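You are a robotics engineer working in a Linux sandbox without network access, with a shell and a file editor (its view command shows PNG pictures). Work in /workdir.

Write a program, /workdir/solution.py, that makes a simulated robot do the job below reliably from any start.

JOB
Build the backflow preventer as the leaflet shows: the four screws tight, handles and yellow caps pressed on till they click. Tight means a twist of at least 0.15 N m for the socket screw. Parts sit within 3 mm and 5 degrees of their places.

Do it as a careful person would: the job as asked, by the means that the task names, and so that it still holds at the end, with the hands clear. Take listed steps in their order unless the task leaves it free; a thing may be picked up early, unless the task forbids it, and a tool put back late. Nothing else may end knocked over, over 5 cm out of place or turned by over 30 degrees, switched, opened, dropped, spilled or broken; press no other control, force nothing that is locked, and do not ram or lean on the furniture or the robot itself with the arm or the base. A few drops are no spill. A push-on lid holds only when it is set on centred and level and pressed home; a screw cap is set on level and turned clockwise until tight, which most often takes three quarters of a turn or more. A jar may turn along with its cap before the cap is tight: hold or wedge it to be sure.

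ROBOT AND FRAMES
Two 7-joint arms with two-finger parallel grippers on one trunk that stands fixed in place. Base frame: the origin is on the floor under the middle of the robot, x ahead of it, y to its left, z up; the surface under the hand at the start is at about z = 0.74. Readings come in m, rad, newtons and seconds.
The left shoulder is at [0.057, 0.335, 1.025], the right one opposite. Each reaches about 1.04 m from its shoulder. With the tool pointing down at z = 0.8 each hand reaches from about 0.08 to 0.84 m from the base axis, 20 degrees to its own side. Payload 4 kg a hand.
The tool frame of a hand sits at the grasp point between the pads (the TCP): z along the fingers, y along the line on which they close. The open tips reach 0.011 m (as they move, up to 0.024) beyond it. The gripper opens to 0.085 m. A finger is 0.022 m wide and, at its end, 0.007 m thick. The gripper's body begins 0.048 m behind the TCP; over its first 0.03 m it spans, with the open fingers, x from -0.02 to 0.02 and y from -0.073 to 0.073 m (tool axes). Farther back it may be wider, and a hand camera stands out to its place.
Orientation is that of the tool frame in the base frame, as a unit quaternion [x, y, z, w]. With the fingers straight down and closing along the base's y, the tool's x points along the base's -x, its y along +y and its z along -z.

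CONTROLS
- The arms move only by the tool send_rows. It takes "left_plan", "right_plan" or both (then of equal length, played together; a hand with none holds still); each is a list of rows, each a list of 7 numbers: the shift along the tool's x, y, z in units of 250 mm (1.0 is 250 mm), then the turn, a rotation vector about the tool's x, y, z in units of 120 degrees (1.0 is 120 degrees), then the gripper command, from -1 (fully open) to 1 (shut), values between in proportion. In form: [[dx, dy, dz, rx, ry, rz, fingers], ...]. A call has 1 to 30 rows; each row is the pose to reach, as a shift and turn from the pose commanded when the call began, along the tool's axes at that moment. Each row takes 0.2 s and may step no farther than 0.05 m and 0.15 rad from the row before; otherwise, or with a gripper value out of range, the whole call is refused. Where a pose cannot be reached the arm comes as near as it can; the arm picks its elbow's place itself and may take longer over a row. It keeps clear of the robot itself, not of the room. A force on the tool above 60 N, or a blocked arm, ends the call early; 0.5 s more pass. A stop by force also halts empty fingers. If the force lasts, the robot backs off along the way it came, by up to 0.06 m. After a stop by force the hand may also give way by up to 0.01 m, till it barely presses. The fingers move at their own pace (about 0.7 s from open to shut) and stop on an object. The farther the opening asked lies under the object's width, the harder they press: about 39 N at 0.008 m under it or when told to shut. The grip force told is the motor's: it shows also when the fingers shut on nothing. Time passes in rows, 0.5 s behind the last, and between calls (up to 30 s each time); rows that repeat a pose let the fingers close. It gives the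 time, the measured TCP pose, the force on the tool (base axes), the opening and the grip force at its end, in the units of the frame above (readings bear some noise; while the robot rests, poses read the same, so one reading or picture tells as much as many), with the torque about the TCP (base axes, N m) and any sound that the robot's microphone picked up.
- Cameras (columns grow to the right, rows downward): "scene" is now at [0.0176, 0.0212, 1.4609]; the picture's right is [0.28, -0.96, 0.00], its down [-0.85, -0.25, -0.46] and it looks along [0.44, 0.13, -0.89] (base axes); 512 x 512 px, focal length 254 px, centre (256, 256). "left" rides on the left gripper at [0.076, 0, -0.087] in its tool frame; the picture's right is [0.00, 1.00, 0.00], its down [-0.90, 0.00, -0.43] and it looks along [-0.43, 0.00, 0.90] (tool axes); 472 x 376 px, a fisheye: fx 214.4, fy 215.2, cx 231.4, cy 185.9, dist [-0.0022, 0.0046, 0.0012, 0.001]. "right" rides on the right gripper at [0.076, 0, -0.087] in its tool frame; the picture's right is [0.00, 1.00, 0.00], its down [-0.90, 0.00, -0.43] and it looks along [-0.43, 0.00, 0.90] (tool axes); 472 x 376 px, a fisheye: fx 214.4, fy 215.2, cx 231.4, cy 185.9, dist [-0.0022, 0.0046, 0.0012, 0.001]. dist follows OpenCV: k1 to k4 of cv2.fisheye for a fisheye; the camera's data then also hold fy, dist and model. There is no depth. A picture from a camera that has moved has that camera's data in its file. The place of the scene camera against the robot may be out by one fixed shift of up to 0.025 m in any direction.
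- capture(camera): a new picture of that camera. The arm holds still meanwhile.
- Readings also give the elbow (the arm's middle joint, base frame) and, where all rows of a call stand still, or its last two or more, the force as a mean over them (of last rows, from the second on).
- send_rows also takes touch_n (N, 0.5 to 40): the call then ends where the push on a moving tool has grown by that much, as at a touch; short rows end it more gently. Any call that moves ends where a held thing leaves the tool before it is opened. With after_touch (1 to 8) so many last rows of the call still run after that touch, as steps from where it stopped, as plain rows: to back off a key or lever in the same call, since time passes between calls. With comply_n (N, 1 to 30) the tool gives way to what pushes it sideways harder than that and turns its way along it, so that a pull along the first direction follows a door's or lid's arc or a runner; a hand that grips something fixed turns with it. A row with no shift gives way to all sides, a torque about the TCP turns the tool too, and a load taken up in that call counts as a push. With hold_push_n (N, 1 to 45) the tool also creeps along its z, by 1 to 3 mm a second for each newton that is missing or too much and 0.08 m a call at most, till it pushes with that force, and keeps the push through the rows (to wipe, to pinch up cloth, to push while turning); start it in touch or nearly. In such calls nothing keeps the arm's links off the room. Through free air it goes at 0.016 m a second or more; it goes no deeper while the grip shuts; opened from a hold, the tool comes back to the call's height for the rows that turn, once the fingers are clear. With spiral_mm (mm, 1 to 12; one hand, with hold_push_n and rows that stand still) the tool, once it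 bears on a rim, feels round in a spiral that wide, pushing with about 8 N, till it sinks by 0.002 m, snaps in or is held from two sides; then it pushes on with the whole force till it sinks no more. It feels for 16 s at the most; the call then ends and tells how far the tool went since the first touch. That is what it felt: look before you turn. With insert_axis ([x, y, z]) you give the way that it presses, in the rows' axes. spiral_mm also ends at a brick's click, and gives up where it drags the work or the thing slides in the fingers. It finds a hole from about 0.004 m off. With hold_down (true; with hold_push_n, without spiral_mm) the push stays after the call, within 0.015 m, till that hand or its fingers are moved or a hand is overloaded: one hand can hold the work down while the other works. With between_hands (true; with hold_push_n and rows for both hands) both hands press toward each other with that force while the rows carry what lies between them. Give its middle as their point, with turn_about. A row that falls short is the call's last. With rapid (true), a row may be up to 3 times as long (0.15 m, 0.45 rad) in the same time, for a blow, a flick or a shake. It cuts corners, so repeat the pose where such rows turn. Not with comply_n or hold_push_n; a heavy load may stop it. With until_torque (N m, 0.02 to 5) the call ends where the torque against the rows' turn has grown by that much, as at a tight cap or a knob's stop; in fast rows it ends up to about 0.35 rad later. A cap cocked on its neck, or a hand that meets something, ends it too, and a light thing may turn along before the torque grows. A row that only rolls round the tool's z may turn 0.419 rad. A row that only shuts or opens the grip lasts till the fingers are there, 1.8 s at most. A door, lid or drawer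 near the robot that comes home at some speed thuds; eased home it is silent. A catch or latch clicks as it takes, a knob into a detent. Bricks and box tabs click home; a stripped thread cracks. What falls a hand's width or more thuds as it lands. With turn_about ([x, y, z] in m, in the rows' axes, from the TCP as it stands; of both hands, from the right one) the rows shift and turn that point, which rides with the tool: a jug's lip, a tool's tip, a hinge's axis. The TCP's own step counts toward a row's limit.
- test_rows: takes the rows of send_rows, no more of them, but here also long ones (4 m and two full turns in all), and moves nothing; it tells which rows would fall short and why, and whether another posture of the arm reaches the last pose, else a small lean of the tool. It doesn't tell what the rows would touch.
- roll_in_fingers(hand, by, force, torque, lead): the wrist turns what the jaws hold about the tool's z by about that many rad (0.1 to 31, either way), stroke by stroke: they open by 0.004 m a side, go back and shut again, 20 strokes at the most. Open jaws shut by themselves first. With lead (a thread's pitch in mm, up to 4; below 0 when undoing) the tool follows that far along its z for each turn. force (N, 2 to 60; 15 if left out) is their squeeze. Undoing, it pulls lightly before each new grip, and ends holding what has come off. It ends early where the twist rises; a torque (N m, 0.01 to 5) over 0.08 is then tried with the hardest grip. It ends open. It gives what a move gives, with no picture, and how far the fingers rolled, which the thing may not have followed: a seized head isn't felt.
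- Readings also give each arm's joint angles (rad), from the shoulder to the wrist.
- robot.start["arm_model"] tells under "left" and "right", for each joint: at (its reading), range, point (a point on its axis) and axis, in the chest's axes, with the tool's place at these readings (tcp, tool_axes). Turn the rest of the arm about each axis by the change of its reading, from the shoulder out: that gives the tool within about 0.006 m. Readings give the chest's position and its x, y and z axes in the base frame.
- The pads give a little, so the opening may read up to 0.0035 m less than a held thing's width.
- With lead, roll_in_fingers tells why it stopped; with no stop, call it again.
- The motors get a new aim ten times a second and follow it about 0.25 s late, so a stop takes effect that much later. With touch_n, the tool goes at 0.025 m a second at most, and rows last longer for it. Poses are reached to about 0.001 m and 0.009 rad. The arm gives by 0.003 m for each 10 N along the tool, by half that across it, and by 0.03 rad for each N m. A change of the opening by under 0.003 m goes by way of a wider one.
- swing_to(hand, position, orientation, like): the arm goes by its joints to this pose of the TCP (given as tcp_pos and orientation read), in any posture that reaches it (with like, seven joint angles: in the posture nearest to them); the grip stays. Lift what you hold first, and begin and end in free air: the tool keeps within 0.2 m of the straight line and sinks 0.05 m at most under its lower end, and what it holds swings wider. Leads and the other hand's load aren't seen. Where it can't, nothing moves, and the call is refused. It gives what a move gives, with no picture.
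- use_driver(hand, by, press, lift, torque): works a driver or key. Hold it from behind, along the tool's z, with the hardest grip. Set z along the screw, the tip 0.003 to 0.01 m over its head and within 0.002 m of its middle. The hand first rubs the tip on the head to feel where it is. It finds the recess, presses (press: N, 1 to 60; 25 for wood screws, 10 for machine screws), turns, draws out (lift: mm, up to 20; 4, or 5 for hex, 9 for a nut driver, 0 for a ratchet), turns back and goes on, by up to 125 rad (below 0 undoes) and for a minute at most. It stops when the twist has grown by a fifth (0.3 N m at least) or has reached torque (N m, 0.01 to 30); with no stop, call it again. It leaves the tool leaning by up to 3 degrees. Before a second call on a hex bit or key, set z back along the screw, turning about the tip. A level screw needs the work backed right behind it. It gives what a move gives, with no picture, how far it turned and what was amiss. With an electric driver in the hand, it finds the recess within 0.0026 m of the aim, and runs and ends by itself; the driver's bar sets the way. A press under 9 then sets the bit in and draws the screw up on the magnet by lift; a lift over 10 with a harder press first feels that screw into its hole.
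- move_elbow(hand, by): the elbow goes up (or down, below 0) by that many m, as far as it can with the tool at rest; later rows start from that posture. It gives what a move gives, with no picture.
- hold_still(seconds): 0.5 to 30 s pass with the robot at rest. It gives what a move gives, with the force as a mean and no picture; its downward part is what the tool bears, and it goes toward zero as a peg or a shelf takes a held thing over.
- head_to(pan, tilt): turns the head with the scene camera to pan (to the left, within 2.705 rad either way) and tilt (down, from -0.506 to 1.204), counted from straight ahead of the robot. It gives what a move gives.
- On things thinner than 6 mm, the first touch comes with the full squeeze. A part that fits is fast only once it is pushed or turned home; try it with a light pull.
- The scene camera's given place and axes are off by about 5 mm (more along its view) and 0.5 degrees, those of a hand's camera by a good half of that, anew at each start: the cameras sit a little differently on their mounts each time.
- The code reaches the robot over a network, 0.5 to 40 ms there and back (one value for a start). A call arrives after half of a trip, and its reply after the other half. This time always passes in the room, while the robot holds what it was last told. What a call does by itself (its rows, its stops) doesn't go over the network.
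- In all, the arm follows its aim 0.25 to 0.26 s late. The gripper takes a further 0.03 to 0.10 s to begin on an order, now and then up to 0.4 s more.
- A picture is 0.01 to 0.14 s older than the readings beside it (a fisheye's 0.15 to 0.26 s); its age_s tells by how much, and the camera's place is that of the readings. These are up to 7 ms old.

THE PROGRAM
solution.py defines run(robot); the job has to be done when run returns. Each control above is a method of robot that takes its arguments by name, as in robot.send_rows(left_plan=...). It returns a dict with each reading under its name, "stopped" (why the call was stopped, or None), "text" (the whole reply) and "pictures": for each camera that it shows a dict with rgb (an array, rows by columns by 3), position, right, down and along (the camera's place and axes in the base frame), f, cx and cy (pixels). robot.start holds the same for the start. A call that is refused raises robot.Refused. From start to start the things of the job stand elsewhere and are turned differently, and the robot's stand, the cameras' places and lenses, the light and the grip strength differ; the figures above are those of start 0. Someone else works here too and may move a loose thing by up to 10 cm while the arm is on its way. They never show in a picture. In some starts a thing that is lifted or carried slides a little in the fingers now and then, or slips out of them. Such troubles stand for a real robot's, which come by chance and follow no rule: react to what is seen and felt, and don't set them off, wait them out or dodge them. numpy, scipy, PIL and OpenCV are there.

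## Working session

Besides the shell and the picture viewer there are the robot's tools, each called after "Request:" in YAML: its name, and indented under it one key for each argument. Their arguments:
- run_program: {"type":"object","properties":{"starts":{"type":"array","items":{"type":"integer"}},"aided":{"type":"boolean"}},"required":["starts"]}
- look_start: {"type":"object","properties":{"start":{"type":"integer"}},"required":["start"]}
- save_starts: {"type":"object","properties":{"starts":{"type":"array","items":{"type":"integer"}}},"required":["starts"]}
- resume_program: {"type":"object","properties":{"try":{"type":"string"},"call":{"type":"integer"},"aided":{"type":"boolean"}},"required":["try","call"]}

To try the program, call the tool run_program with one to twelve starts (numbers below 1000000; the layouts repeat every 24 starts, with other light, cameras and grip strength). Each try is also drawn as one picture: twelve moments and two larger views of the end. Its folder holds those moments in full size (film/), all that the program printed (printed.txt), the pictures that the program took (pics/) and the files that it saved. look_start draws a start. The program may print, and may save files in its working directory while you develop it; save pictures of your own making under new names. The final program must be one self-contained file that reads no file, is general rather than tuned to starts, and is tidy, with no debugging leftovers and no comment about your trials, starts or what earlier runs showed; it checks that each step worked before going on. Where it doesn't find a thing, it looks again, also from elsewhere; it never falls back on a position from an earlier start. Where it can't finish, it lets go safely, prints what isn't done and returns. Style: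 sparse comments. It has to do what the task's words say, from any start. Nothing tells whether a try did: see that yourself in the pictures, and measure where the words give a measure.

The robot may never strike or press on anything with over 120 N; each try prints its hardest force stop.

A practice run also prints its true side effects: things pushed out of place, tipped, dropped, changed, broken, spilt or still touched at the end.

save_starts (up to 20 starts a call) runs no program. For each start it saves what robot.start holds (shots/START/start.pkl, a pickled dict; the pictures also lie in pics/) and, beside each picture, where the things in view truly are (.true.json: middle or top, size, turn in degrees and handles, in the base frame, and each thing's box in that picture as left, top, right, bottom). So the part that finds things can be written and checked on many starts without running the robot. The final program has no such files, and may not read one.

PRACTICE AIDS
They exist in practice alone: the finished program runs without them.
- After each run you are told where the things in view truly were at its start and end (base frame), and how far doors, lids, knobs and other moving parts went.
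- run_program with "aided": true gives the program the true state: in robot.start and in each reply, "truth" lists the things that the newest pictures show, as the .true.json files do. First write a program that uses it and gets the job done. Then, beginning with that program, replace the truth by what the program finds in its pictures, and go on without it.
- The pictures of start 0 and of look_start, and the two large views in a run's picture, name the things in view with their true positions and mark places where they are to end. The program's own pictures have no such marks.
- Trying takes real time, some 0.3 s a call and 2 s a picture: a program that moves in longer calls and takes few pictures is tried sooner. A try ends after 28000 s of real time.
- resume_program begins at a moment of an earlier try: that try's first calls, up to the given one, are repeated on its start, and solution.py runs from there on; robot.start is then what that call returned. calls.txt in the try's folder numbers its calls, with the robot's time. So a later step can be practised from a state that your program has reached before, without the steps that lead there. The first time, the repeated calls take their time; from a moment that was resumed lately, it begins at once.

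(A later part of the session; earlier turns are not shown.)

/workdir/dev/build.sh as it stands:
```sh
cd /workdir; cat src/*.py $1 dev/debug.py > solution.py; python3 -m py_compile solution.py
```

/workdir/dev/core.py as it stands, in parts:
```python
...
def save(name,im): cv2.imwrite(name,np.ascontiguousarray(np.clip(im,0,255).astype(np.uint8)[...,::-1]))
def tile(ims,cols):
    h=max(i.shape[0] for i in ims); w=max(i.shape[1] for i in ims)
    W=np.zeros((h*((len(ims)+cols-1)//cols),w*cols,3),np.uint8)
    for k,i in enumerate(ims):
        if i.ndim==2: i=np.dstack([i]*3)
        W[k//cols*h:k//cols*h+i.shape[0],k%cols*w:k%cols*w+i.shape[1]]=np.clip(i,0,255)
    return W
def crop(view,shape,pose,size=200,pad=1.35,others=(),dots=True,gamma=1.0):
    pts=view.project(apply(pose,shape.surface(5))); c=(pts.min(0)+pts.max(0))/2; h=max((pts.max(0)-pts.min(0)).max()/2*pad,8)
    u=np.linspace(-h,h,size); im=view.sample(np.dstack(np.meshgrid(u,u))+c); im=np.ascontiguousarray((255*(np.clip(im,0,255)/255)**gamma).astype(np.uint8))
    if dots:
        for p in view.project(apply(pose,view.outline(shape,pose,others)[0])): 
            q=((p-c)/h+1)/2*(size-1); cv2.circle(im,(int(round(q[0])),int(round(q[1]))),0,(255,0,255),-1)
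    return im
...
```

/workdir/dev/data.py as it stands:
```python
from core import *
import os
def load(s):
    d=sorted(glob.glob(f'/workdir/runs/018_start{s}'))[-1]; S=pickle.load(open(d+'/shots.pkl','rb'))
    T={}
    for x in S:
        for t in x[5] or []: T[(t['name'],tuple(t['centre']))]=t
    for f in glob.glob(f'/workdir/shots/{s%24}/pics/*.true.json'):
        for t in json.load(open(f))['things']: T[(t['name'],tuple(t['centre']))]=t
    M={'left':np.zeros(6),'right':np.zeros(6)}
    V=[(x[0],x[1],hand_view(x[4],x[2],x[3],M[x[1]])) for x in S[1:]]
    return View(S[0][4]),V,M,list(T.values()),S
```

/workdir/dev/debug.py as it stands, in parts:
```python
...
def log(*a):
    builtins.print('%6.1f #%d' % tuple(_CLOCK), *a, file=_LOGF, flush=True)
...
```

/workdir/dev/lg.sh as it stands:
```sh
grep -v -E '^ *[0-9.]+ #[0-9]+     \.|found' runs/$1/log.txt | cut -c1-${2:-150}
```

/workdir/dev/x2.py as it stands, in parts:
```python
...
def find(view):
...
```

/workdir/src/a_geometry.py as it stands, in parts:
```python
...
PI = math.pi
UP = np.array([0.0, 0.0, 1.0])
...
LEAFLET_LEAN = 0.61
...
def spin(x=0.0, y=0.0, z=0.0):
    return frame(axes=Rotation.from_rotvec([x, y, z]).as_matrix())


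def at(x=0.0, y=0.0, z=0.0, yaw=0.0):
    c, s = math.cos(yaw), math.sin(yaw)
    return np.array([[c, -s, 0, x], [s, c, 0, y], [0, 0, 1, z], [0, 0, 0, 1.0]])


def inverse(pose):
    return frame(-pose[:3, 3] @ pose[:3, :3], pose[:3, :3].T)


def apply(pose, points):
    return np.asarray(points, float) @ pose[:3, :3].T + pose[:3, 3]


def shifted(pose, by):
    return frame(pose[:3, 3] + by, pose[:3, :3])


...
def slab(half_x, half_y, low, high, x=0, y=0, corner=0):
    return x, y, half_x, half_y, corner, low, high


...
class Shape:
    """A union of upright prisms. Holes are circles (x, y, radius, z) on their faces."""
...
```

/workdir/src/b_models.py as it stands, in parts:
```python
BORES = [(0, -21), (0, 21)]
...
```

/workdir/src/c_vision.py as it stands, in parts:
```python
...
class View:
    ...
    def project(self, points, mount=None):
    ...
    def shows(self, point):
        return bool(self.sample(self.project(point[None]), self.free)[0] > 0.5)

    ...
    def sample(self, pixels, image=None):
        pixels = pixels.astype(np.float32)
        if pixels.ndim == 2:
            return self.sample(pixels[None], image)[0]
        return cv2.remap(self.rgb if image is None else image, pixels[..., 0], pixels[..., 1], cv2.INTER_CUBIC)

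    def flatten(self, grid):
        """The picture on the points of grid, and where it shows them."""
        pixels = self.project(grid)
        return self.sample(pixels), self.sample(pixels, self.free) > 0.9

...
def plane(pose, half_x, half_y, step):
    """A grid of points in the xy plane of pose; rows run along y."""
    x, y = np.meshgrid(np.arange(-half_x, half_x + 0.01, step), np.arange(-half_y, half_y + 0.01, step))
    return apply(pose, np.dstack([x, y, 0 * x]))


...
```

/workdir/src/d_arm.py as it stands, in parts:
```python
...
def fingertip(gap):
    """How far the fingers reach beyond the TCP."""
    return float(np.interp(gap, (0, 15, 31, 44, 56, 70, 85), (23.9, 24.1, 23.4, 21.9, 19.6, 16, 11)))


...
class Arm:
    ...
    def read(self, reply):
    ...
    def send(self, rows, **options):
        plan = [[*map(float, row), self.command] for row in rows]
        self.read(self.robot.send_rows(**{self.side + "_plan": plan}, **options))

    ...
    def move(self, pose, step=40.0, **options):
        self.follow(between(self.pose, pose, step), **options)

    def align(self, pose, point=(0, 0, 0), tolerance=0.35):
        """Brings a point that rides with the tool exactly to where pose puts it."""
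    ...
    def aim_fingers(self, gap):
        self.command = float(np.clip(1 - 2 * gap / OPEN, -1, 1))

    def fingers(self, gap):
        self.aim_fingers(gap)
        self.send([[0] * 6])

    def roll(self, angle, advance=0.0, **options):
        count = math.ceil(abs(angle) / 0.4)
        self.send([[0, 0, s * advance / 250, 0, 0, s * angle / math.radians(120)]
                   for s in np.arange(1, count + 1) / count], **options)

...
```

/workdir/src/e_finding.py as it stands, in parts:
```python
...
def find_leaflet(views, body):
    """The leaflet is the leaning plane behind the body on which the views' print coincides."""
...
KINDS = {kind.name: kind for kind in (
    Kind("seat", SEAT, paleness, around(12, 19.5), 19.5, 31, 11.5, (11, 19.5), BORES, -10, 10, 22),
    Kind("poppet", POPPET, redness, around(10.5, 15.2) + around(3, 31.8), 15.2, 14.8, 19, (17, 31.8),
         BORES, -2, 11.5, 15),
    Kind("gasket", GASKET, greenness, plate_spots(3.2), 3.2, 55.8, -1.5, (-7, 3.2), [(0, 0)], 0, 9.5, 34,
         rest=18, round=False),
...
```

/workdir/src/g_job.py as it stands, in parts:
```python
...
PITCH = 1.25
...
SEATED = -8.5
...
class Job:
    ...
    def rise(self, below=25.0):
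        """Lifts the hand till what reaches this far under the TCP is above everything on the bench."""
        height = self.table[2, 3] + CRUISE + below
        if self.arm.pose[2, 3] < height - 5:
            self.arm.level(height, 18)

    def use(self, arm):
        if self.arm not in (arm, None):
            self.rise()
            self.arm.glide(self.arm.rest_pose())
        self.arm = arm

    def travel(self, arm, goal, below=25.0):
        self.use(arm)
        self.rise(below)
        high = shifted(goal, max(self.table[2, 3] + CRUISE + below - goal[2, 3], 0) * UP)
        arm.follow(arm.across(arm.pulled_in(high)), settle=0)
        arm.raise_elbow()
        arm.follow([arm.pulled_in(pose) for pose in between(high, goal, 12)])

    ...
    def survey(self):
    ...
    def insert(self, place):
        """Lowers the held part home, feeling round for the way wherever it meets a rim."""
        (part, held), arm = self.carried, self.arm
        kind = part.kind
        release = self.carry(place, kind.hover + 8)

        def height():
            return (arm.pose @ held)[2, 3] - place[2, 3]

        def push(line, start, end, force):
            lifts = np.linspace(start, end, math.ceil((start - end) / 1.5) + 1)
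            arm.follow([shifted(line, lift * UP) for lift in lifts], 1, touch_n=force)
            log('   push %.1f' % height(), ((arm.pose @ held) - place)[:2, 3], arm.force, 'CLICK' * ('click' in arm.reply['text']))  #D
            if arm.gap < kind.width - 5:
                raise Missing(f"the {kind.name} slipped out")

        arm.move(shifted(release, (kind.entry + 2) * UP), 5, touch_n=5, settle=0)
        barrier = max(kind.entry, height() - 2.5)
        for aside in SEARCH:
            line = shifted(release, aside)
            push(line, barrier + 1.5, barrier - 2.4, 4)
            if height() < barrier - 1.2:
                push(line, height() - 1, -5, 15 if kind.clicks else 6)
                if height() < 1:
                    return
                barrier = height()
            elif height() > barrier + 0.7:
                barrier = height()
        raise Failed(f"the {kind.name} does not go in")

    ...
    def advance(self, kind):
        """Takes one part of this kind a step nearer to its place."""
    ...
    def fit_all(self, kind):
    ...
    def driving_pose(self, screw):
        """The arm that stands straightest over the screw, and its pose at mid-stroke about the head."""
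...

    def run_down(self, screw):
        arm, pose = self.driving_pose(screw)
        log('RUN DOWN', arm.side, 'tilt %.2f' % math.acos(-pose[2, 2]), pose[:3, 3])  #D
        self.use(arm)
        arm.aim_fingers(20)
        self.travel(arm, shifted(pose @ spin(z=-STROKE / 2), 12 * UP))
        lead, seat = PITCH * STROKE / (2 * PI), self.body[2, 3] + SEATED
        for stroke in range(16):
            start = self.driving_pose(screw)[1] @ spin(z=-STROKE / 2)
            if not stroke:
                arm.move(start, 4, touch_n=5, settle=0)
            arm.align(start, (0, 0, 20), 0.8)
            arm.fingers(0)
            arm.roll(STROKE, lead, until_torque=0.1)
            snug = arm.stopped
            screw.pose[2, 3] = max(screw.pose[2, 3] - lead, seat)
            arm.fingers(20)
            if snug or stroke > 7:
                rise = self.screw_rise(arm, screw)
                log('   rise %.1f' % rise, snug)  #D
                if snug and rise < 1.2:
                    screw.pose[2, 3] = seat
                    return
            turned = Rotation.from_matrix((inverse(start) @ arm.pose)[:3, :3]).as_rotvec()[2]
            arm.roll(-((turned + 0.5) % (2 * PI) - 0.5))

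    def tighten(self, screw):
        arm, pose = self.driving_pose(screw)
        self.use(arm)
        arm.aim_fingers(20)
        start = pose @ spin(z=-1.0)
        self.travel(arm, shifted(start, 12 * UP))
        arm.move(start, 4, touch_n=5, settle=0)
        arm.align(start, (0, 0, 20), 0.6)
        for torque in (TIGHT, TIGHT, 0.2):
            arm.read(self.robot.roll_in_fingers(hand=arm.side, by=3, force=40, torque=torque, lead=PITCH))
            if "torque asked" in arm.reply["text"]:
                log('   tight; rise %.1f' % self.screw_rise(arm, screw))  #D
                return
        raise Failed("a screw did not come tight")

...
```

View /workdir/runs/020_start9/film.png

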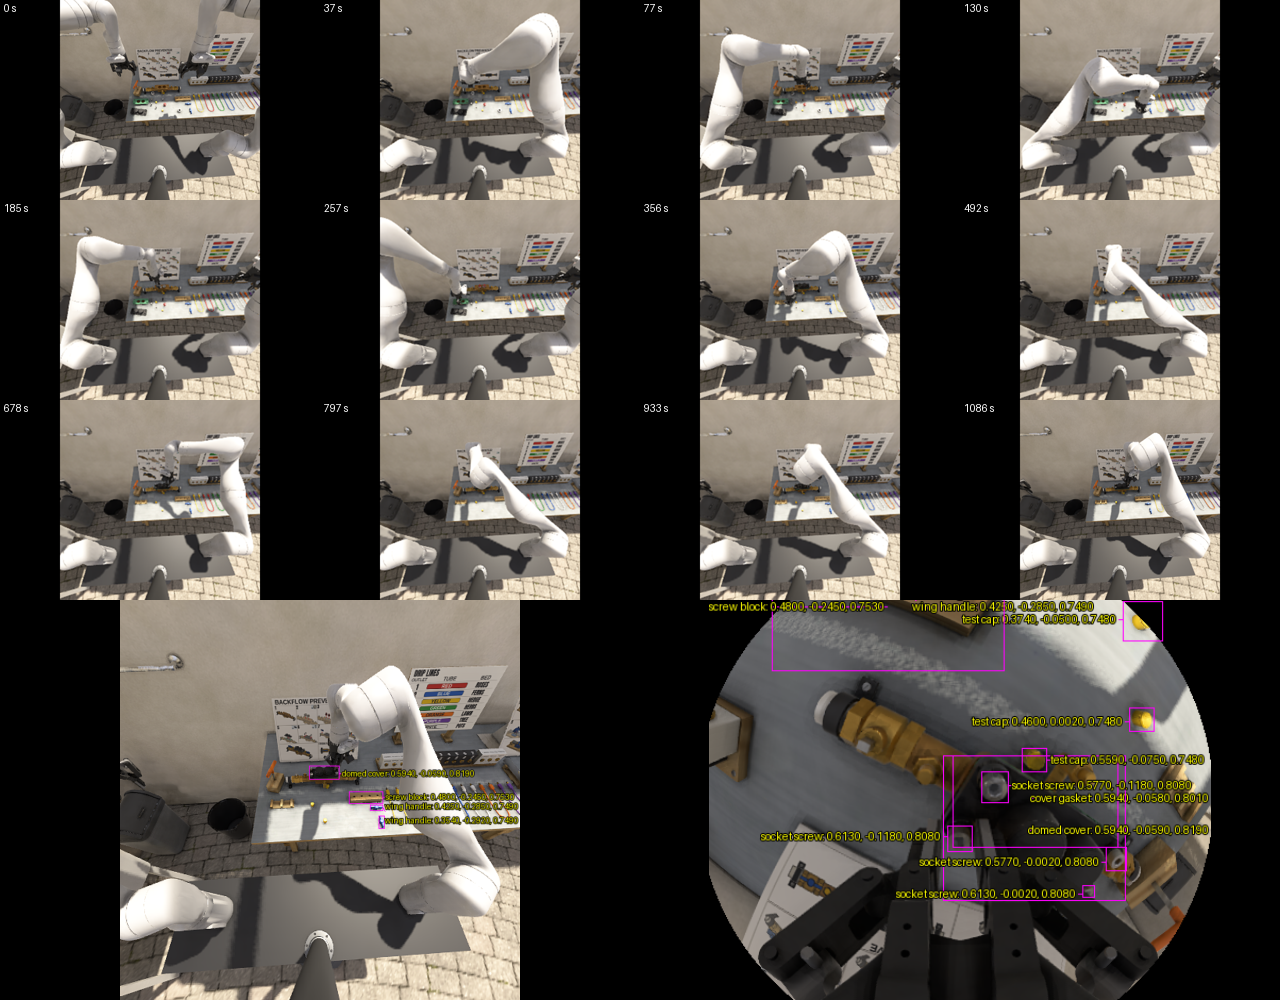

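```bash
cd /workdir; bash dev/lg.sh 020_start9 120 | awk '$1>250' | grep -E "PLAN|push|TROUBLE|RUN|rise|tight|GAVE" | awk '/push/{n++; if(n>4) next} !/push/{n=0} {print}'| cut -c1-100; grep -A12 -m1 'roll_in' runs/020_start9/log.txt | cut -c1-560 | head -5;  grep -B4 -m1 'roll_in' runs/020_start9/log.txt | cut -c1-200
```

```text
 269.4 #155    push 7.3 [-0.31 -0.55] [ 0.3  0.  -1.3] 
 271.8 #156    push 0.5 [-0.44  0.83] [-0.6 -0.7  1.3] 
 276.2 #160 PLAN cover right cost 2.0 tilt 0.00 open 14 [-220.02  215.77  -60.  ] -> [0. 0. 3.]
 306.7 #175    push 4.5 [ 0.66 -0.27] [ 0.4  0.1 -1.2] 
 308.7 #176    push -0.2 [-0.11 -0.24] [-0.9  0.8  0. ] 
 313.2 #180 PLAN screw right cost 0.1 tilt 0.00 open 14 [-108.71  103.58  -60.  ] -> [18. 58. -1.]
 337.1 #195    push 14.8 [ 0.13 -0.19] [0.2 0.2 0. ] 
 340.6 #196    push 0.6 [-0.26 -0.44] [-0.1 -0.2 -0.4] 
 345.1 #200 PLAN screw right cost 0.1 tilt 0.00 open 14 [-156.69  105.06  -60.  ] -> [-18. -58.  -1.
 368.6 #216    push 15.1 [0.47 0.23] [-0.4  0.2  0.2] 
 371.5 #217    push 3.4 [ 0.47 -0.28] [-0.5  1.1 -0.3] 
 373.2 #218    push 3.4 [ 0.59 -0.29] [-0.4 -0.9  0. ] 
 374.8 #219    push 3.5 [ 1.46 -0.54] [0.6 0.2 0.1] 
 382.2 #225 PLAN screw right cost 0.3 tilt 0.00 open 14 [-114.27    0.05  -60.  ] -> [-18.  58.  -1.
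 403.6 #240    push 14.4 [-0.   0.2] [-0.7  0.6  0.1] 
 406.5 #241    push 0.3 [ 0.02 -0.4 ] [ 0.3 -0.8  0.6] 
 411.0 #245 PLAN screw right cost 0.4 tilt 0.00 open 14 [-190.34   63.49  -60.  ] -> [ 18. -58.  -1.
 434.0 #261    push 15.0 [-0.71 -0.  ] [ 0.  -0.1 -0.3] 
 437.5 #262    push 0.3 [0.09 0.14] [0.2 0.3 0.2] 
 441.9 #266 RUN DOWN right tilt 0.00 [577.09  -1.79 848.5 ]
 547.5 #318    rise 1.7 stopped in row 10 (right hand): the torque grew by the amount asked; the com
 555.3 #324    rise 1.7 stopped in row 2 (right hand): the torque grew by the amount asked; the comm
 560.5 #331    rise 2.1 stopped in row 2 (right hand): the torque grew by the amount asked; the comm
 564.7 #337    rise 1.6 stopped in row 2 (right hand): the torque grew by the amount asked; the comm
 568.9 #343    rise 1.4 stopped in row 2 (right hand): the torque grew by the amount asked; the comm
 573.2 #349    rise 1.3 stopped in row 2 (right hand): the torque grew by the amount asked; the comm
 577.6 #355    rise 1.4 stopped in row 2 (right hand): the torque grew by the amount asked; the comm
 581.9 #361    rise 2.6 stopped in row 2 (right hand): the torque grew by the amount asked; the comm
 582.8 #362 RUN DOWN right tilt 0.00 [ 613.04 -117.8   848.5 ]
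 686.3 #412    rise 1.9 stopped in row 9 (right hand): the torque grew by the amount asked; the comm
 694.3 #419    rise 1.8 stopped in row 2 (right hand): the torque grew by the amount asked; the comm
 700.8 #428    rise 2.3 stopped in row 2 (right hand): the torque grew by the amount asked; the comm
 706.0 #435    rise 1.2 stopped in row 2 (right hand): the torque grew by the amount asked; the comm
 710.4 #441    rise 1.1 stopped in row 2 (right hand): the torque grew by the amount asked; the comm
 710.4 #441 RUN DOWN right tilt 0.00 [613.09  -1.8  848.5 ]
 822.8 #499    rise 1.7 stopped in row 10 (right hand): the torque grew by the amount asked; the com
 832.6 #507    rise 1.6 stopped in row 2 (right hand): the torque grew by the amount asked; the comm
 838.1 #514    rise 0.7 stopped in row 2 (right hand): the torque grew by the amount asked; the comm
 838.1 #514 RUN DOWN right tilt 0.00 [ 577.04 -117.78  848.5 ]
 966.4 #584    rise 1.7 stopped in row 11 (right hand): the torque grew by the amount asked; the com
 976.9 #594    rise 1.5 stopped in row 2 (right hand): the torque grew by the amount asked; the comm
 982.3 #601    rise 1.1 stopped in row 2 (right hand): the torque grew by the amount asked; the comm
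1011.4 #612    tight; rise 1.6
1010.7 #610     . roll_in_fingers r 0 {'by': 3, 'force': 40, 'torque': 0.25, 'lead': 1.25} [573.4  -0.3 841. ] gap 19.9 grip 0.0 F [-3.5, 2.0, -0.1] T [0.0, 0.01, -0.09] q [ 0.51  0.9  -0.12  1.14  0.1   1.11  0.28] stops so far: 1 | fingers rolled: 1.431 | strokes: 2 | stopped: the twist at the wrist rose to the torque asked for
1011.4 #611     . send_rows r 1  [573.4  -0.3 841. ] gap 19.9 grip 0.0 F [-3.6, 2.0, 0.4] T [-0.11, 0.01, -0.09] q [ 0.51  0.9  -0.12  1.14  0.1   1.11  0.28] stops so far: 1
1011.4 #612     . capture right
1011.4 #612    inspect screw 0.79 [ 0.04 -0.13  1.57] -0.0 deg
1011.4 #612    tight; rise 1.6
 991.5 #606     . send_rows r 4 {'touch_n': 5} [575.6  -2.  840. ] gap 19.9 grip 0.1 F [0.6, 0.5, 0.5] T [0.02, 0.03, -0.05] q [ 0.44  0.92 -0.27  1.11  0.23  1.14  0.86] stops so far: 1
 992.2 #607     . send_rows r 1  [577.6  -1.1 841.3] gap 19.9 grip 0.0 F [-0.1, -0.1, 0.0] T [0.03, 0.0, 0.01] q [ 0.44  0.92 -0.27  1.11  0.24  1.14  0.85] stops so far: 1
 993.0 #608     . send_rows r 1  [577.4  -2.4 841.2] gap 19.9 grip 0.0 F [0.2, 0.8, 0.0] T [-0.02, 0.03, 0.03] q [ 0.44  0.92 -0.27  1.11  0.24  1.14  0.86] stops so far: 1
 993.7 #609     . send_rows r 1  [577.4  -2.2 841.4] gap 19.9 grip 0.0 F [0.4, -0.8, -0.2] T [0.04, -0.01, 0.0] q [ 0.44  0.92 -0.27  1.11  0.24  1.14  0.86] stops so far: 1
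1010.7 #610     . roll_in_fingers r 0 {'by': 3, 'force': 40, 'torque': 0.25, 'lead': 1.25} [573.4  -0.3 841. ] gap 19.9 grip 0.0 F [-3.5, 2.0, -0.1] T [0.0, 0.01, -0.09] q [ 0.51  0.9  -0.12  1.14  0.
```

```bash
cd /workdir; sq() { sed -e 's/send_rows //; s/stops so far: [0-9]*//; s/; the commanded pose is now the measured one//; s/ q \[[^]]* \([-0-9.]*\) *\]/ q7 \1/; s/  */ /g; s/(right hand): //; s/stopped in //; s/the torque grew by the amount asked/TQ/; s/until_torque/ut/' | cut -c1-170; }; declare -f sq > dev/sq.sh; awk '$1>441 && $1<475' runs/020_start9/log.txt | sq; echo; awk '$1>535 && $1<562' runs/020_start9/log.txt | sq; echo;  awk '$1>1011.5' runs/020_start9/log.txt | grep -v '  \. send_rows r 1 ' | sq | cut -c1-260
```

```text
 441.9 #265 . r 10 [ 613. -119.1 892.2] gap 20.1 grip 0.0 F [0.4, 0.0, 0.0] T [0.02, -0.01, 0.0] q7 -0.89 
 441.9 #266 . capture right
 441.9 #266 inspect screw 0.89 [0.7 0.65 2.2 ] -0.0 deg
 441.9 #266 RUN DOWN right tilt 0.00 [577.09 -1.79 848.5 ]
 443.1 #267 . r 2 [ 612.4 -117.9 916.3] gap 20.1 grip 0.1 F [0.0, -0.3, -0.2] T [0.04, 0.0, -0.01] q7 
 447.6 #268 . r 20 [586. -31.9 913.7] gap 20.1 grip 0.1 F [0.1, 0.8, -0.7] T [0.06, 0.01, -0.01] q7 1.22 
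 449.5 #269 . r 7 [577.2 -1.5 917.3] gap 20.1 grip 0.0 F [-1.2, 0.3, -0.5] T [0.03, 0.02, 0.03] q7 1.99 
 451.5 #270 . r 7 [577.3 -2.6 859.6] gap 20.1 grip 0.0 F [0.1, -0.5, 0.3] T [-0.01, 0.0, 0.01] q7 1.97 
 452.6 #271 . r 3 {'touch_n': 5} [577.9 -1.1 848.3] gap 20.1 grip 0.1 F [0.3, -0.3, 0.5] T [-0.02, 0.0, 0.03] q7 1.96 
 453.3 #272 . r 1 [576.5 -2. 848.3] gap 20.1 grip 0.0 F [0.0, -0.8, -1.0] T [-0.05, 0.0, 0.03] q7 1.96 
 454.2 #273 . r 1 [576.7 -1.6 848.4] gap 13.2 grip 27.0 F [0.0, -0.2, 0.1] T [0.02, -0.08, 0.04] q7 1.96 
 458.4 #274 . r 11 {'ut': 0.1} [576.9 -2. 847.4] gap 13.2 grip 26.9 F [3.5, 0.0, 0.0] T [0.03, 0.01, 0.03] q7 -1.53 
 459.3 #275 . r 1 [575.8 -1.9 847.4] gap 20.1 grip 0.2 F [0.3, -0.6, -0.2] T [0.0, 0.02, -0.03] q7 -1.52 
 463.4 #276 . r 11 [577.3 -2.7 847.3] gap 20.1 grip 0.1 F [-0.5, -0.3, -0.7] T [0.02, 0.06, -0.01] q7 1.62 
 464.1 #277 . r 1 [577.1 -1.6 847.5] gap 20.1 grip 0.1 F [-0.8, 0.2, -0.6] T [0.02, 0.01, -0.01] q7 1.62 
 465.0 #278 . r 1 [577. -1.8 847.6] gap 13.1 grip 26.9 F [-1.0, -0.7, -0.4] T [0.0, 0.02, 0.0] q7 1.62 
 468.9 #279 . r 11 {'ut': 0.1} [577.1 -1.9 846.6] gap 13.1 grip 26.5 F [-0.9, -5.3, -0.5] T [-0.07, 0.0, 0.01] q7 -1.59 
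 470.7 #280 . r 1 [577.1 -1.8 846.7] gap 20.1 grip 0.1 F [0.3, 0.6, 0.7] T [0.0, 0.0, 0.01] q7 
 474.9 #281 . r 11 [577.2 -1. 846.5] gap 20.1 grip 0.0 F [0.0, -0.8, -0.1] T [-0.01, -0.01, 0.0] q7 1.62 

 535.6 #311 . r 11 {'ut': 0.1} [577.2 -1.7 841.6] gap 13.1 grip 26.5 F [-1.3, -3.9, 0.5] T [-0.01, 0.07, 0.05] q7 -1.61 
 536.5 #312 . r 1 [577.1 -0.6 841.7] gap 19.8 grip 0.1 F [-0.1, -0.4, -0.4] T [0.01, 0.0, 0.02] q7 
 540.5 #313 . r 11 [577. -1.5 841.6] gap 19.8 grip 0.0 F [-0.1, 0.3, 0.0] T [-0.01, 0.01, 0.0] q7 1.59 
 541.4 #314 . r 1 [577. -1.8 841.3] gap 12.8 grip 26.8 F [-0.8, -0.9, -0.1] T [0.04, 0.0, 0.02] q7 1.59 
 545.9 #315 . r 11 {'ut': 0.1} [576.9 -1.7 841.1] gap 12.8 grip 26.6 F [1.7, -0.4, -0.5] T [0.04, 0.0, -0.07] q7 -1.15 row 10 TQ
 546.8 #316 . r 1 [576.9 -1.7 841.2] gap 20.1 grip 0.0 F [-0.2, -0.1, -0.2] T [0.0, 0.02, 0.0] q7 -1.15 
 547.5 #317 . r 1 [576.9 -1.7 841.1] gap 20.1 grip 0.0 F [-0.5, -0.5, -0.5] T [0.02, 0.01, -0.01] q7 -1.15 
 547.5 #318 . capture right
 547.5 #318 inspect screw 0.68 [-0.23 0.01 1.66] -0.0 deg
 547.5 #318 rise 1.7 row 10 TQ
 551.3 #319 . r 9 [577.5 -1.5 841.3] gap 20.1 grip 0.1 F [0.0, 0.5, -0.8] T [0.01, -0.01, 0.01] q7 1.58 
 552.2 #320 . r 1 [577.1 -1.9 841.3] gap 12.9 grip 26.7 F [-1.3, -2.5, 0.3] T [-0.03, 0.06, 0.06] q7 1.57 
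 553.6 #321 . r 11 {'ut': 0.1} [576.6 -1.4 841.1] gap 12.9 grip 26.9 F [-1.8, 0.3, 0.3] T [0.01, -0.06, -0.01] q7 1.17 row 2 TQ
 554.5 #322 . r 1 [576.7 -1.4 841.2] gap 20.1 grip 0.0 F [0.5, -0.6, 1.1] T [0.0, -0.02, 0.01] q7 1.17 
 555.3 #323 . r 1 [576.6 -1.4 841.1] gap 20.1 grip 0.0 F [-0.1, 0.0, 0.7] T [-0.01, 0.0, 0.01] q7 1.17 
 555.3 #324 . capture right
 555.3 #324 inspect screw 0.87 [0.27 0.46 1.71] 0.0 deg
 555.3 #324 rise 1.7 row 2 TQ
 556.4 #325 . r 2 [577.4 -1.1 841.8] gap 20.1 grip 0.1 F [0.2, 0.2, 0.1] T [-0.04, 0.03, 0.0] q7 1.57 
 557.1 #326 . r 1 [576.4 -1.4 840.7] gap 20.1 grip 0.0 F [-0.6, 0.3, -0.2] T [0.0, 0.0, 0.02] q7 1.56 
 558.0 #327 . r 1 [576.5 -1.5 841.1] gap 12.9 grip 27.1 F [-0.4, -0.3, 1.8] T [0.0, 0.03, -0.02] q7 1.56 
 558.8 #328 . r 11 {'ut': 0.1} [576. -1.2 841.1] gap 12.9 grip 26.6 F [0.2, -0.5, 1.4] T [0.05, -0.04, -0.09] q7 1.51 row 2 TQ
 559.7 #329 . r 1 [576.6 -1.4 840.8] gap 20.2 grip 0.0 F [0.3, -0.4, 0.3] T [0.01, -0.02, -0.01] q7 1.52 
 560.5 #330 . r 1 [576.7 -1.3 841.1] gap 20.2 grip 0.1 F [0.3, 0.1, 0.3] T [-0.01, 0.0, -0.01] q7 1.52 
 560.5 #331 . capture right
 560.5 #331 inspect screw 0.86 [0.07 0.68 2.06] 0.0 deg
 560.5 #331 rise 2.1 row 2 TQ
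 561.3 #332 . r 1 [576.8 -2.4 841.3] gap 20.2 grip 0.1 F [-0.1, 0.6, -0.1] T [0.02, 0.02, -0.01] q7 1.57 

1013.2 #613 . r 5 [576.5 -2.7 915.7] gap 20.8 grip 0.0 F [-1.1, -0.9, -0.9] T [0.03, -0.05, -0.02] q7 0.29 
1014.5 #614 . r 4 [ 612.3 -118.8 915.1] gap 20.8 grip 0.0 F [1.1, 0.3, 0.1] T [-0.01, 0.01, -0.02] q7 
1016.6 #615 . r 8 [ 613.4 -117.4 852. ] gap 20.8 grip 0.0 F [-0.4, 0.2, 0.5] T [-0.03, -0.01, 0.02] q7 0.87 
1017.8 #616 . r 3 {'touch_n': 5} [ 612.5 -117.7 841.4] gap 20.8 grip 0.0 F [-0.3, 0.7, 0.0] T [-0.01, 0.02, 0.02] q7 0.87 
1029.9 #617 . roll_in_fingers r 0 {'by': 3, 'force': 40, 'torque': 0.25, 'lead': 1.25} [ 613.4 -116.2 841.1] gap 19.7 grip 0.0 F [0.8, -0.1, -0.8] T [0.02, -0.02, 0.0] q7
1049.7 #618 . roll_in_fingers r 0 {'by': 3, 'force': 40, 'torque': 0.25, 'lead': 1.25} [ 613.5 -118.8 841.1] gap 19.7 grip 0.0 F [0.8, -0.1, 0.1] T [0.02, -0.01, 0.01] q7
1086.3 #619 . roll_in_fingers r 0 {'by': 3, 'force': 40, 'torque': 0.2, 'lead': 1.25} [ 612.4 -118.7 841. ] gap 19.7 grip 0.0 F [1.8, -1.3, -0.3] T [-0.03, -0.03, -0.02] 
```

```bash
cd /workdir; . dev/sq.sh; tail -12 runs/020_start1/log.txt | sq; echo;  tail -9 runs/020_start7/log.txt | sq; grep 'roll_in' runs/020_start{9,2}/log.txt | sed 's/.*fingers rolled/rolled/'
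```

```text
1026.6 #595 . r 11 [563.4 148.9 846.2] gap 19.7 grip 0.0 F [0.1, 2.5, 2.5] T [0.1, 0.07, -0.06] q7 1.88 
1027.7 #596 . r 1 [564.1 147.8 845.5] gap 12.8 grip 21.5 F [0.5, 3.3, 0.4] T [0.09, 0.02, 0.03] q7 1.88 
1032.1 #597 . r 11 {'ut': 0.1} [562.8 149.3 844.4] gap 12.8 grip 21.6 F [-1.1, 4.1, 1.8] T [0.12, 0.01, -0.01] q7 -1.89 
1033.5 #598 . r 1 [562.8 149.2 844.2] gap 20.1 grip 0.1 F [-0.2, -0.1, -0.1] T [0.02, 0.0, 0.01] q7 -1.89 
1037.9 #599 . r 11 [563.8 148.7 846.1] gap 19.4 grip 0.0 F [0.6, 2.3, 3.3] T [0.02, 0.01, 0.0] q7 1.88 
1038.7 #600 . r 1 [563.8 148.3 845.9] gap 19.4 grip 0.0 F [0.2, 2.8, 2.9] T [0.0, 0.02, 0.0] q7 1.87 
1039.4 #601 . r 1 [562.8 148.4 844.6] gap 20.1 grip 0.1 F [1.8, 2.3, 2.9] T [0.0, -0.02, -0.01] q7 1.87 
1040.3 #602 . r 1 [562.2 148.3 843.2] gap 12.9 grip 22.3 F [0.8, 2.5, 0.0] T [0.0, 0.01, 0.03] q7 1.87 
1044.7 #603 . r 11 {'ut': 0.1} [563. 147.4 842.1] gap 12.9 grip 21.6 F [3.2, 3.0, 1.0] T [0.11, -0.05, -0.01] q7 -1.87 
1046.0 #604 . r 1 [563. 147.4 842.1] gap 20.2 grip 0.0 F [0.4, 0.0, 0.6] T [-0.01, -0.04, 0.02] q7 -1.87 
1051.0 #605 . r 11 [535.4 152.5 838.3] gap 23.6 grip 9.2 F [-38.7, -6.8, 5.0] T [-0.4, 0.46, -0.7] q7 1.89 
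1052.2 #606 . r 1 [535.2 151. 838.8] gap 20.7 grip 2.9 F [-4.4, -3.1, 1.9] T [-0.27, 0.12, -0.04] q7 1.92 | row 1 the arm was blocked (hand on something outside)

 869.7 #477 . l 20 [577.4 179.1 915.4] gap 19.8 grip 0.1 F [0.0, -1.0, 0.1] T [0.04, 0.01, 0.0] q7 
 871.2 #478 . l 4 [576.4 197.6 915.3] gap 19.8 grip 0.1 F [0.3, -0.7, -0.1] T [0.01, -0.05, -0.01] q7 -1.09 
 873.4 #479 . l 8 [579. 197.6 852.2] gap 19.8 grip 0.1 F [0.3, 0.3, 0.2] T [-0.02, -0.02, -0.01] q7 -1.12 
 874.4 #480 . l 3 {'touch_n': 5} [579. 197.7 852.2] gap 19.4 grip 0.1 F [-0.2, 0.2, -0.2] T [0.0, 0.02, 0.0] q7 -1.11 row 3 (left hand): the force on the tool changed by 
 875.2 #481 . l 1 [578.7 197.7 851.7] gap 19.4 grip 0.0 F [-0.5, 1.6, 15.8] T [-0.31, -0.15, 0.01] q7 -1.11 
 875.9 #482 . l 1 [579. 197.7 851.7] gap 19.4 grip 0.1 F [-3.1, 2.7, 28.5] T [-0.5, -0.27, -0.05] q7 -1.11 
 876.8 #483 . l 1 [578.8 197.5 851.6] gap 19.5 grip 0.0 F [-5.0, 4.5, 39.7] T [-0.7, -0.37, -0.13] q7 -1.11 
 877.5 #484 . l 1 [579.1 197.5 851.5] gap 19.5 grip 0.1 F [-6.3, 5.2, 50.1] T [-0.96, -0.34, -0.03] q7 -1.11 
 878.5 #485 . l 1 [580. 198.6 851.2] gap 19.6 grip 0.2 F [-1.4, 2.3, 1.9] T [-0.04, -0.03, 0.0] q7 , the hardest at 62 N | row 1 (left hand): the force on the tool passed
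rolled: 1.431 | strokes: 2 | stopped: the twist at the wrist rose to the torque asked for
rolled: 3.002 | strokes: 2
rolled: 3.002 | strokes: 2
rolled: 3.002 | strokes: 4
rolled: 0.349 | strokes: 1 | stopped: the grip shut on nothing
rolled: 0.0 | strokes: 0 | stopped: the jaws are shut, and hold nothing
rolled: 0.0 | strokes: 0 | stopped: the jaws are shut, and hold nothing
```

```bash
cd /workdir; for d in runs/0*; do [ -f $d/log.txt ] && echo $d $(grep -o -E 'gap (1[23]|30|55)\.[0-9] grip [0-9.]+' $d/log.txt | awk '{k=int($2/10); if($4>m[k])m[k]=$4} END{for(k in m) printf "%d0:%s ",k,m[k]}'); done | awk 'NF>1' | tr '\n' ';'; echo; grep -h 'roll_in' runs/0[01]*/log.txt runs/0[01]*/printed.txt 2>/dev/null | sed -E 's/.*(roll_in_fingers . 0 \{[^}]*\}).*(fingers rolled.*)/\1 \2/' | cut -c1-220 | sort | uniq -c | sort -rn | head -12; ls dev runs | tr '\n' ' '
```

```text
runs/019_start1 30:22.6;runs/019_start7 30:27.7;runs/019_start9 10:7.3;runs/020_start1 10:22.5 30:22.4 50:23.0;runs/020_start2 10:41.9 30:41.4 50:41.4;runs/020_start7 10:27.6 30:27.0;runs/020_start9 10:27.6 30:27.3 50:27.1;
dev: build.sh cam0.py core.py data.py debug.py e1.py e10.py e11.py e12.py e2.py e3.py e4.py e5.py e6.py e7.py e8.py e9.py edge0.py g1.py lg.sh lib0.py mont.py sq.sh t1.py t10.py t11.py t12.py t13.py t14.py t15.py t16.py t17.py t18.py t19.py t2.py t20.py t21.py t22.py t23.py t24.py t25.py t26.py t3.py t4.py t5.py t6.py t7.py t8.py t9.py x1.py x2.py x3.py  runs: 003_start5 004_start0 005_start0 006_start0 007_start0 008_start0 009_start0 010_start0 011_start0 012_start0 013_start0 014_start0 015_start0 016_start10 016_start14 016_start18 016_start2 016_start20 016_start22 016_start3 016_start8 017_start0 018_start0 018_start1 018_start10 018_start11 018_start2 018_start3 018_start4 018_start5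 018_start6 018_start7 018_start8 018_start9 019_start1 019_start7 019_start9 020_start1 020_start2 020_start7 020_start9 
```

```bash
cd /workdir; . dev/sq.sh; sed -n '503,508p' runs/020_start1/calls.txt | cut -c1-100; grep -E '#50[2-7] ' runs/020_start1/log.txt | sq; grep -n 'roll_in' -r dev/e*.py dev/x*.py | cut -c1-220; cat > dev/y1.py <<'E'
import numpy as np, math
def run(robot):
    def show(tag, r):
        t = r['text']; i = t.find('fingers rolled')
        print(tag, 'q7 %.3f' % r['right_joint angles'][6], 'gap %.1f' % (1000*r['right_finger_gap']), 'grip', r['right_grip_force'], 'Tz', r['right_ft_torque'][2], t[i:].replace('\n', ' ')[:150] if i > 0 else '')
    def rows(rs, **k): return robot.send_rows(right_plan=rs, **k)
    def tz(n=6): return np.mean([robot.hold_still(seconds=0.5)['right_ft_torque'][2] for _ in range(n)])
    print('free %.3f' % tz())
    show('shut', rows([[0]*6+[1]]))
    for k in range(8):
        r = rows([[0,0,0,0,0,0.05*s/math.radians(120),1] for s in (1,2,3)])
        show('turn %.3f' % tz(), r)
    show('open', rows([[0]*6+[0.53]]))
    show('back', rows([[0,0,0,0,0,-0.4*s/math.radians(120),0.53] for s in (1,2,3)]))
    for force, torque in ((60, 0.16), (60, 0.2), (60, 0.25)):
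        show('rif %s %s' % (force, torque), robot.roll_in_fingers(hand='right', by=0.8, force=force, torque=torque, lead=1.25))
E
cp dev/y1.py solution.py
```

```text
503 856.9 s send_rows
504 857.8 s send_rows
505 858.5 s send_rows
506 858.5 s capture
507 860.1 s send_rows
508 864.7 s send_rows
 852.7 #502 . r 1 [526.3 148.3 841. ] gap 12.3 grip 21.6 F [-1.0, 2.2, -0.2] T [0.02, 0.02, 0.01] q7 1.78 
 856.9 #503 . r 11 {'ut': 0.1} [527.2 148. 841.4] gap 11.1 grip 22.1 F [-0.3, -0.4, 1.2] T [-0.02, -0.04, -0.07] q7 row 11 TQ
 857.8 #504 . r 1 [527.1 148. 841. ] gap 19.7 grip 0.1 F [-0.1, -0.1, -1.1] T [0.03, -0.04, -0.01] q7 -1.39 
 858.5 #505 . r 1 [527.2 148.1 841.5] gap 19.7 grip 0.0 F [0.2, -0.3, 0.5] T [-0.02, 0.01, 0.02] q7 -1.39 
 858.5 #506 . capture right
 858.5 #506 inspect screw 0.64 [ 0.11 -0.01 -1.99] -0.0 deg
 858.5 #506 rise -2.0 row 11 TQ
 858.5 #506 RUN DOWN right tilt 0.00 [562.79 32.37 848.5 ]
 860.1 #507 . r 5 [527.3 147.6 915.4] gap 20.0 grip 0.0 F [0.0, 0.0, 0.2] T [0.01, -0.01, -0.02] q7 -1.44 
dev/e10.py:6:        rep=L.read(robot.roll_in_fingers(hand='left',by=15,force=25,torque=0.25,lead=1.25)); print(L.p*1000,L.q,L.gap,L.F,L.T,rep['time'],extra(rep))
dev/e12.py:21:        rep=L.read(robot.roll_in_fingers(hand='left',by=6,force=40,torque=tq,lead=1.25)); print(tq,L.p*1000,L.q[6],L.gap,'%.1f'%(rep['time']-t0),extra(rep)); show(L,'socket screw',t)
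```

Request:
resume_program:
  try: "020_start1"
  call: 506

```text
start 1: the program ran to its end; ended at 932 s after 68 calls; force stops 0; side effects: none; picture: runs/021_start1/film.png
truly, at the start (base frame, m): check seat middle [0.407, 0.187, 0.75], turned 128.0 degrees; check poppet middle [0.428, 0.126, 0.756], turned 15.0 degrees; check seat middle [0.303, -0.075, 0.75], turned -61.0 degrees; check poppet middle [0.341, 0.207, 0.756], turned -20.0 degrees; cover gasket middle [0.432, 0.298, 0.759], turned -103.0 degrees; domed cover middle [0.307, 0.333, 0.756], turned -58.0 degrees; socket screw middle [0.38, -0.102, 0.756], turned -109.0 degrees; socket screw middle [0.312, 0.036, 0.756], turned -33.0 degrees; socket screw middle [0.38, 0.134, 0.756], turned 35.0 degrees; wing handle middle [0.314, -0.15, 0.749], turned -9.0 degrees; wing handle middle [0.409, 0.022, 0.749], turned 21.0 degrees; test cap middle [0.304, 0.135, 0.748], turned 57.0 degrees; test cap middle [0.362, -0.03, 0.748], turned -84.0 degrees; test cap middle [0.496, 0.134, 0.748], turned -154.0 degrees; tee hex key middle [0.539, 0.314, 0.808], turned 4.0 degrees; screw block middle [0.43, -0.095, 0.753], turned -90.0 degrees
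truly, at the end (base frame, m): check seat middle [0.545, 0.111, 0.8], turned 84.0 degrees; check poppet middle [0.544, 0.069, 0.814], turned 15.0 degrees; check seat middle [0.544, 0.069, 0.8], turned -45.0 degrees; check poppet middle [0.545, 0.111, 0.814], turned -53.0 degrees; cover gasket middle [0.419, 0.301, 0.759], turned -102.0 degrees; domed cover middle [0.307, 0.333, 0.756], turned -58.0 degrees; socket screw middle [0.38, -0.102, 0.756], turned -109.0 degrees; socket screw middle [0.596, 0.102, 0.756], turned -89.0 degrees; socket screw middle [0.312, 0.036, 0.756], turned -33.0 degrees; socket screw middle [0.38, 0.134, 0.756], turned 35.0 degrees; wing handle middle [0.314, -0.15, 0.749], turned -9.0 degrees; wing handle middle [0.409, 0.022, 0.749], turned 21.0 degrees; test cap middle [0.304, 0.135, 0.748], turned 57.0 degrees; test cap middle [0.362, -0.03, 0.748], turned -84.0 degrees; test cap middle [0.496, 0.134, 0.748], turned -154.0 degrees; tee hex key middle [0.542, 0.315, 0.808], turned -46.0 degrees
free -0.005
shut q7 -1.941 gap 0.0 grip 17.6 Tz 0.01 
turn 0.012 q7 -2.087 gap 0.0 grip 17.5 Tz 0.0 
turn 0.005 q7 -2.241 gap 0.0 grip 17.7 Tz -0.01 
turn 0.005 q7 -2.381 gap 0.0 grip 17.3 Tz 0.03 
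turn -0.002 q7 -2.527 gap 0.0 grip 18.0 Tz 0.0 
turn 0.013 q7 -2.676 gap 0.0 grip 17.8 Tz -0.01 
turn -0.010 q7 -2.824 gap 0.0 grip 17.6 Tz -0.01 
turn -0.002 q7 -2.957 gap 0.0 grip 17.4 Tz 0.02 
turn 0.013 q7 -3.061 gap 0.0 grip 17.9 Tz 0.0 
open q7 -3.060 gap 20.0 grip 0.0 Tz 0.01 
back q7 -2.058 gap 20.0 grip 0.0 Tz 0.01 
rif 60 0.16 q7 -2.058 gap 0.1 grip 17.7 Tz 0.04 fingers rolled: 0.0 strokes: 0 stopped: the jaws are shut, and hold nothing
rif 60 0.2 q7 -2.058 gap 0.1 grip 18.2 Tz 0.0 fingers rolled: 0.0 strokes: 0 stopped: the jaws are shut, and hold nothing
rif 60 0.25 q7 -2.058 gap 0.1 grip 17.5 Tz -0.03 fingers rolled: 0.0 strokes: 0 stopped: the jaws are shut, and hold nothing
```

```bash
cd /workdir; cat > dev/t27.py <<'E'
from data import *
import json
for s in (1,2):
    sc,V,M,T,S=load(s)
    for t in T:
        if 'key' in t['name'] or (s==1 and t['name'] in ('socket screw',) and t['centre'][1]>0.13): print(s,{k:v for k,v in t.items() if k not in('box',)})
E
python3 dev/t27.py | cut -c1-420; ls *.png v/*.png | tr '\n' ' ' | cut -c1-1500
```

```text
1 {'name': 'socket screw', 'centre': [0.38, 0.134, 0.756], 'size': [0.013, 0.013, 0.033], 'yaw': 35.0, 'tilt': 0, 'foot_top_z': [0.74, 0.773]}
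1 {'name': 'tee hex key', 'centre': [0.539, 0.314, 0.808], 'size': [0.096, 0.016, 0.116], 'yaw': 4.0, 'tilt': 0, 'foot_top_z': [0.75, 0.866]}
2 {'name': 'tee hex key', 'centre': [0.758, 0.228, 0.808], 'size': [0.096, 0.016, 0.116], 'yaw': 11.0, 'tilt': 0, 'foot_top_z': [0.75, 0.866]}
2 {'name': 'key block', 'centre': [0.758, 0.228, 0.761], 'size': [0.09, 0.054, 0.042], 'yaw': 11.0, 'tilt': 0, 'foot_top_z': [0.74, 0.782]}
v/a.png v/a0.png v/b.png v/c.png v/d.png ls: cannot access '*.png': No such file or directory
```

```bash
cd /workdir; cat > dev/t28.py <<'E'
from data import *
ims=[]
for s in (1,7):
    sc,V,M,T,S=load(s)
    k=[t for t in T if t['name']=='tee hex key'][0]
    pose=at(*(np.array(k['centre'])*1000),np.radians(k['yaw']))
    sh=Shape([slab(48,27,-68,58)])
    vs=sorted([v for _,_,v in V if v.shows(pose[:3,3])],key=lambda v:np.linalg.norm(v.eye-pose[:3,3]))
    for v in vs[:6:2]: ims.append(crop(v,sh,pose,230,1.0,dots=False))
sc,V,M,T,S=load(1)
body=at(545,90,800,0)
lf=[t for t in T if 'leaflet' in t['name']][0]; print(lf)
foot=find_leaflet([v for _,_,v in V][3:8],body)[1]
g=plane(foot@spin(y=LEAFLET_LEAN-PI/2)@at(165,0),165,300,0.87)
best=[v for _,_,v in V]
im=sc.sample(sc.project(g))
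cands=sorted(best,key=lambda v:-v.flatten(g[::8,::8])[1].mean())
im=cands[0].flatten(g)[0]
im=np.rot90(im,1)[:,::-1]
save('v/a.png',np.vstack([tile(ims,3),np.clip(im[:,:690],0,255).astype(np.uint8)]))
E
export OMP_NUM_THREADS=1 OPENBLAS_NUM_THREADS=1; python3 dev/t28.py
```

```text
{'name': 'backflow leaflet', 'centre': [0.774, 0.09, 0.873], 'size': [0.42, 0.193, 0.265], 'yaw': -100.0, 'tilt': 0, 'foot_top_z': [0.74, 1.005]}
```

View /workdir/v/a.png

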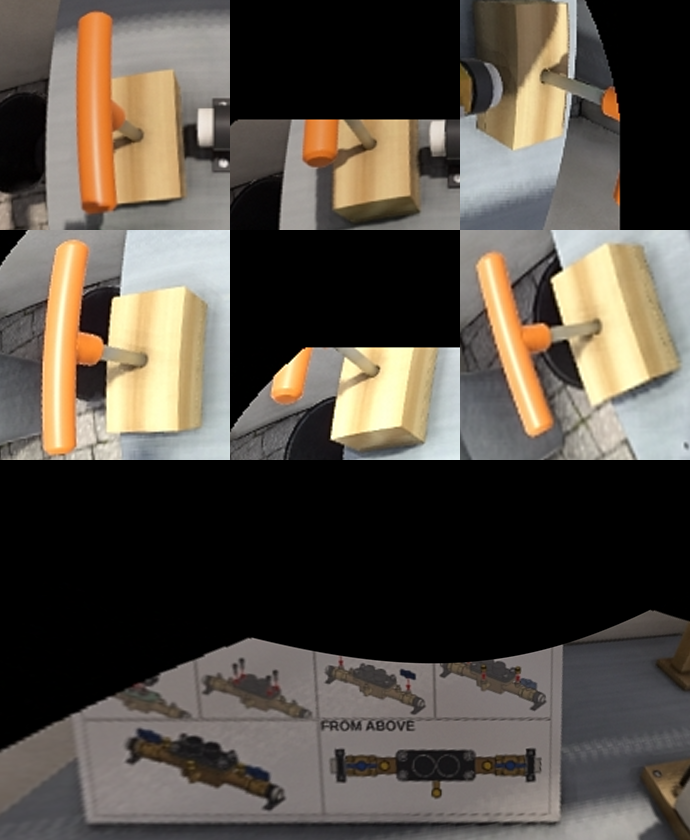

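```bash
cd /workdir; python3 - <<'E'
import re
p='src/g_job.py'; s=open(p).read()
a=s.index('    def run_down(self, screw):'); b=s.index('    def tighten(self, screw):')
s=s[:a]+'''    def run_down(self, screw):
        arm, pose = self.driving_pose(screw)
        log('RUN DOWN', arm.side, 'tilt %.2f' % math.acos(-pose[2, 2]), pose[:3, 3])  #D
        self.use(arm)
        arm.aim_fingers(22)
        dome = min((apply(self.body, (*bore, 0)) - screw.pose[:3, 3] for bore in BORES), key=np.linalg.norm)
        back = max(np.arange(1.5, 2.85, 0.1), key=lambda turn: turn / 4 - max(abs((pose @ spin(z=-turn))[:3, 1] @ dome) / 41, 0.4))
        stroke = back + 2.6
        self.travel(arm, shifted(pose @ spin(z=-back), 18 * UP))
        lead, seat = PITCH * stroke / (2 * PI), self.body[2, 3] + SEATED
        for count in range(16):
            start = self.driving_pose(screw)[1] @ spin(z=-back)
            arm.move(start, 6, touch_n=5, settle=0)
            arm.align(start, (0, 0, 20), 0.8)
            arm.fingers(0)
            arm.roll(stroke, lead, until_torque=0.1)
            snug = arm.stopped
            log('   stroke', 'gap %.1f' % arm.gap, arm.force, arm.pose[:3, 3], bool(snug))  #D
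            screw.pose[2, 3] = max(screw.pose[2, 3] - lead, seat)
            arm.fingers(19)
            turned = Rotation.from_matrix((inverse(start) @ arm.pose)[:3, :3]).as_rotvec()[2]
            arm.move(shifted(arm.pose, 18 * UP), settle=0)
            arm.aim_fingers(22)
            arm.roll(-((turned + 0.4) % (2 * PI) - 0.4))
            if snug:
                screw.pose[2, 3] = seat
                return arm, self.driving_pose(screw)[1] @ spin(z=-back)

'''+s[b:]
s=s.replace('''                if height() < 1:
                    return''','''                if height() < 1 + max(0, -apply(inverse(held), [(x, 0, fingertip(kind.width)) for x in (-11, 11)])[:, 2].min()):
                    return''')
open(p,'w').write(s)
E
cat > dev/x4.py <<'E'
def run(robot):
    job = Job(robot); job.survey()
    job.fit_all(KINDS['gasket']); job.fit_all(KINDS['cover'])
    for n in range(2):
        job.advance(KINDS['screw'])
        screw = job.fitted[-1]
        arm, start = job.run_down(screw)
        S = arm.side
        def tz(n=6): return np.mean([np.array(robot.hold_still(seconds=0.5)[S + '_ft_torque'])[2] for _ in range(n)])
        def grab(dz=0):
            arm.move(shifted(start, dz * UP), 6, touch_n=5, settle=0); arm.align(shifted(start, dz * UP), (0, 0, 20), 0.6)
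        def rif(force, torque, by=0.9):
            arm.read(robot.roll_in_fingers(hand=S, by=by, force=force, torque=torque, lead=1.25))
            t = arm.reply['text']; log('X rif', force, torque, t[t.find('fingers rolled'):].replace('\n', ' '), arm.force)
        grab(); log('X free %.3f' % tz())
        if n == 1:
            for f, t in ((15, 0.16), (15, 0.2), (60, 0.16), (60, 0.2), (60, 0.25)):
                rif(f, t); arm.aim_fingers(22); grab()
        for dz in (0, -2, 2) if n == 0 else (0,):
            grab(dz); arm.fingers(0); out = []
            for k in range(5):
                arm.roll(0.15); out.append(tz(4))
            log('X dz', dz, 'gap %.1f' % arm.gap, 'grip', arm.reply[S + '_grip_force'], np.round(out, 3) * 1000)
            out = []
            arm.fingers(20); grab(dz); arm.fingers(0)
            for t in (0.12, 0.15, 0.18, 0.21, 0.24, 0.28):
                arm.send([[0, 0, 0, 0, 0, s * 0.08 / math.radians(120)] for s in range(1, 9)], until_torque=t)
                out.append((t, bool(arm.stopped), round(tz(3), 3)))
                if not arm.stopped: break
                arm.fingers(19); grab(dz); arm.fingers(0)
            log('X ut', out)
            arm.fingers(19)
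        job.rise()
E
bash dev/build.sh dev/x4.py
```

```text
(no output)
```

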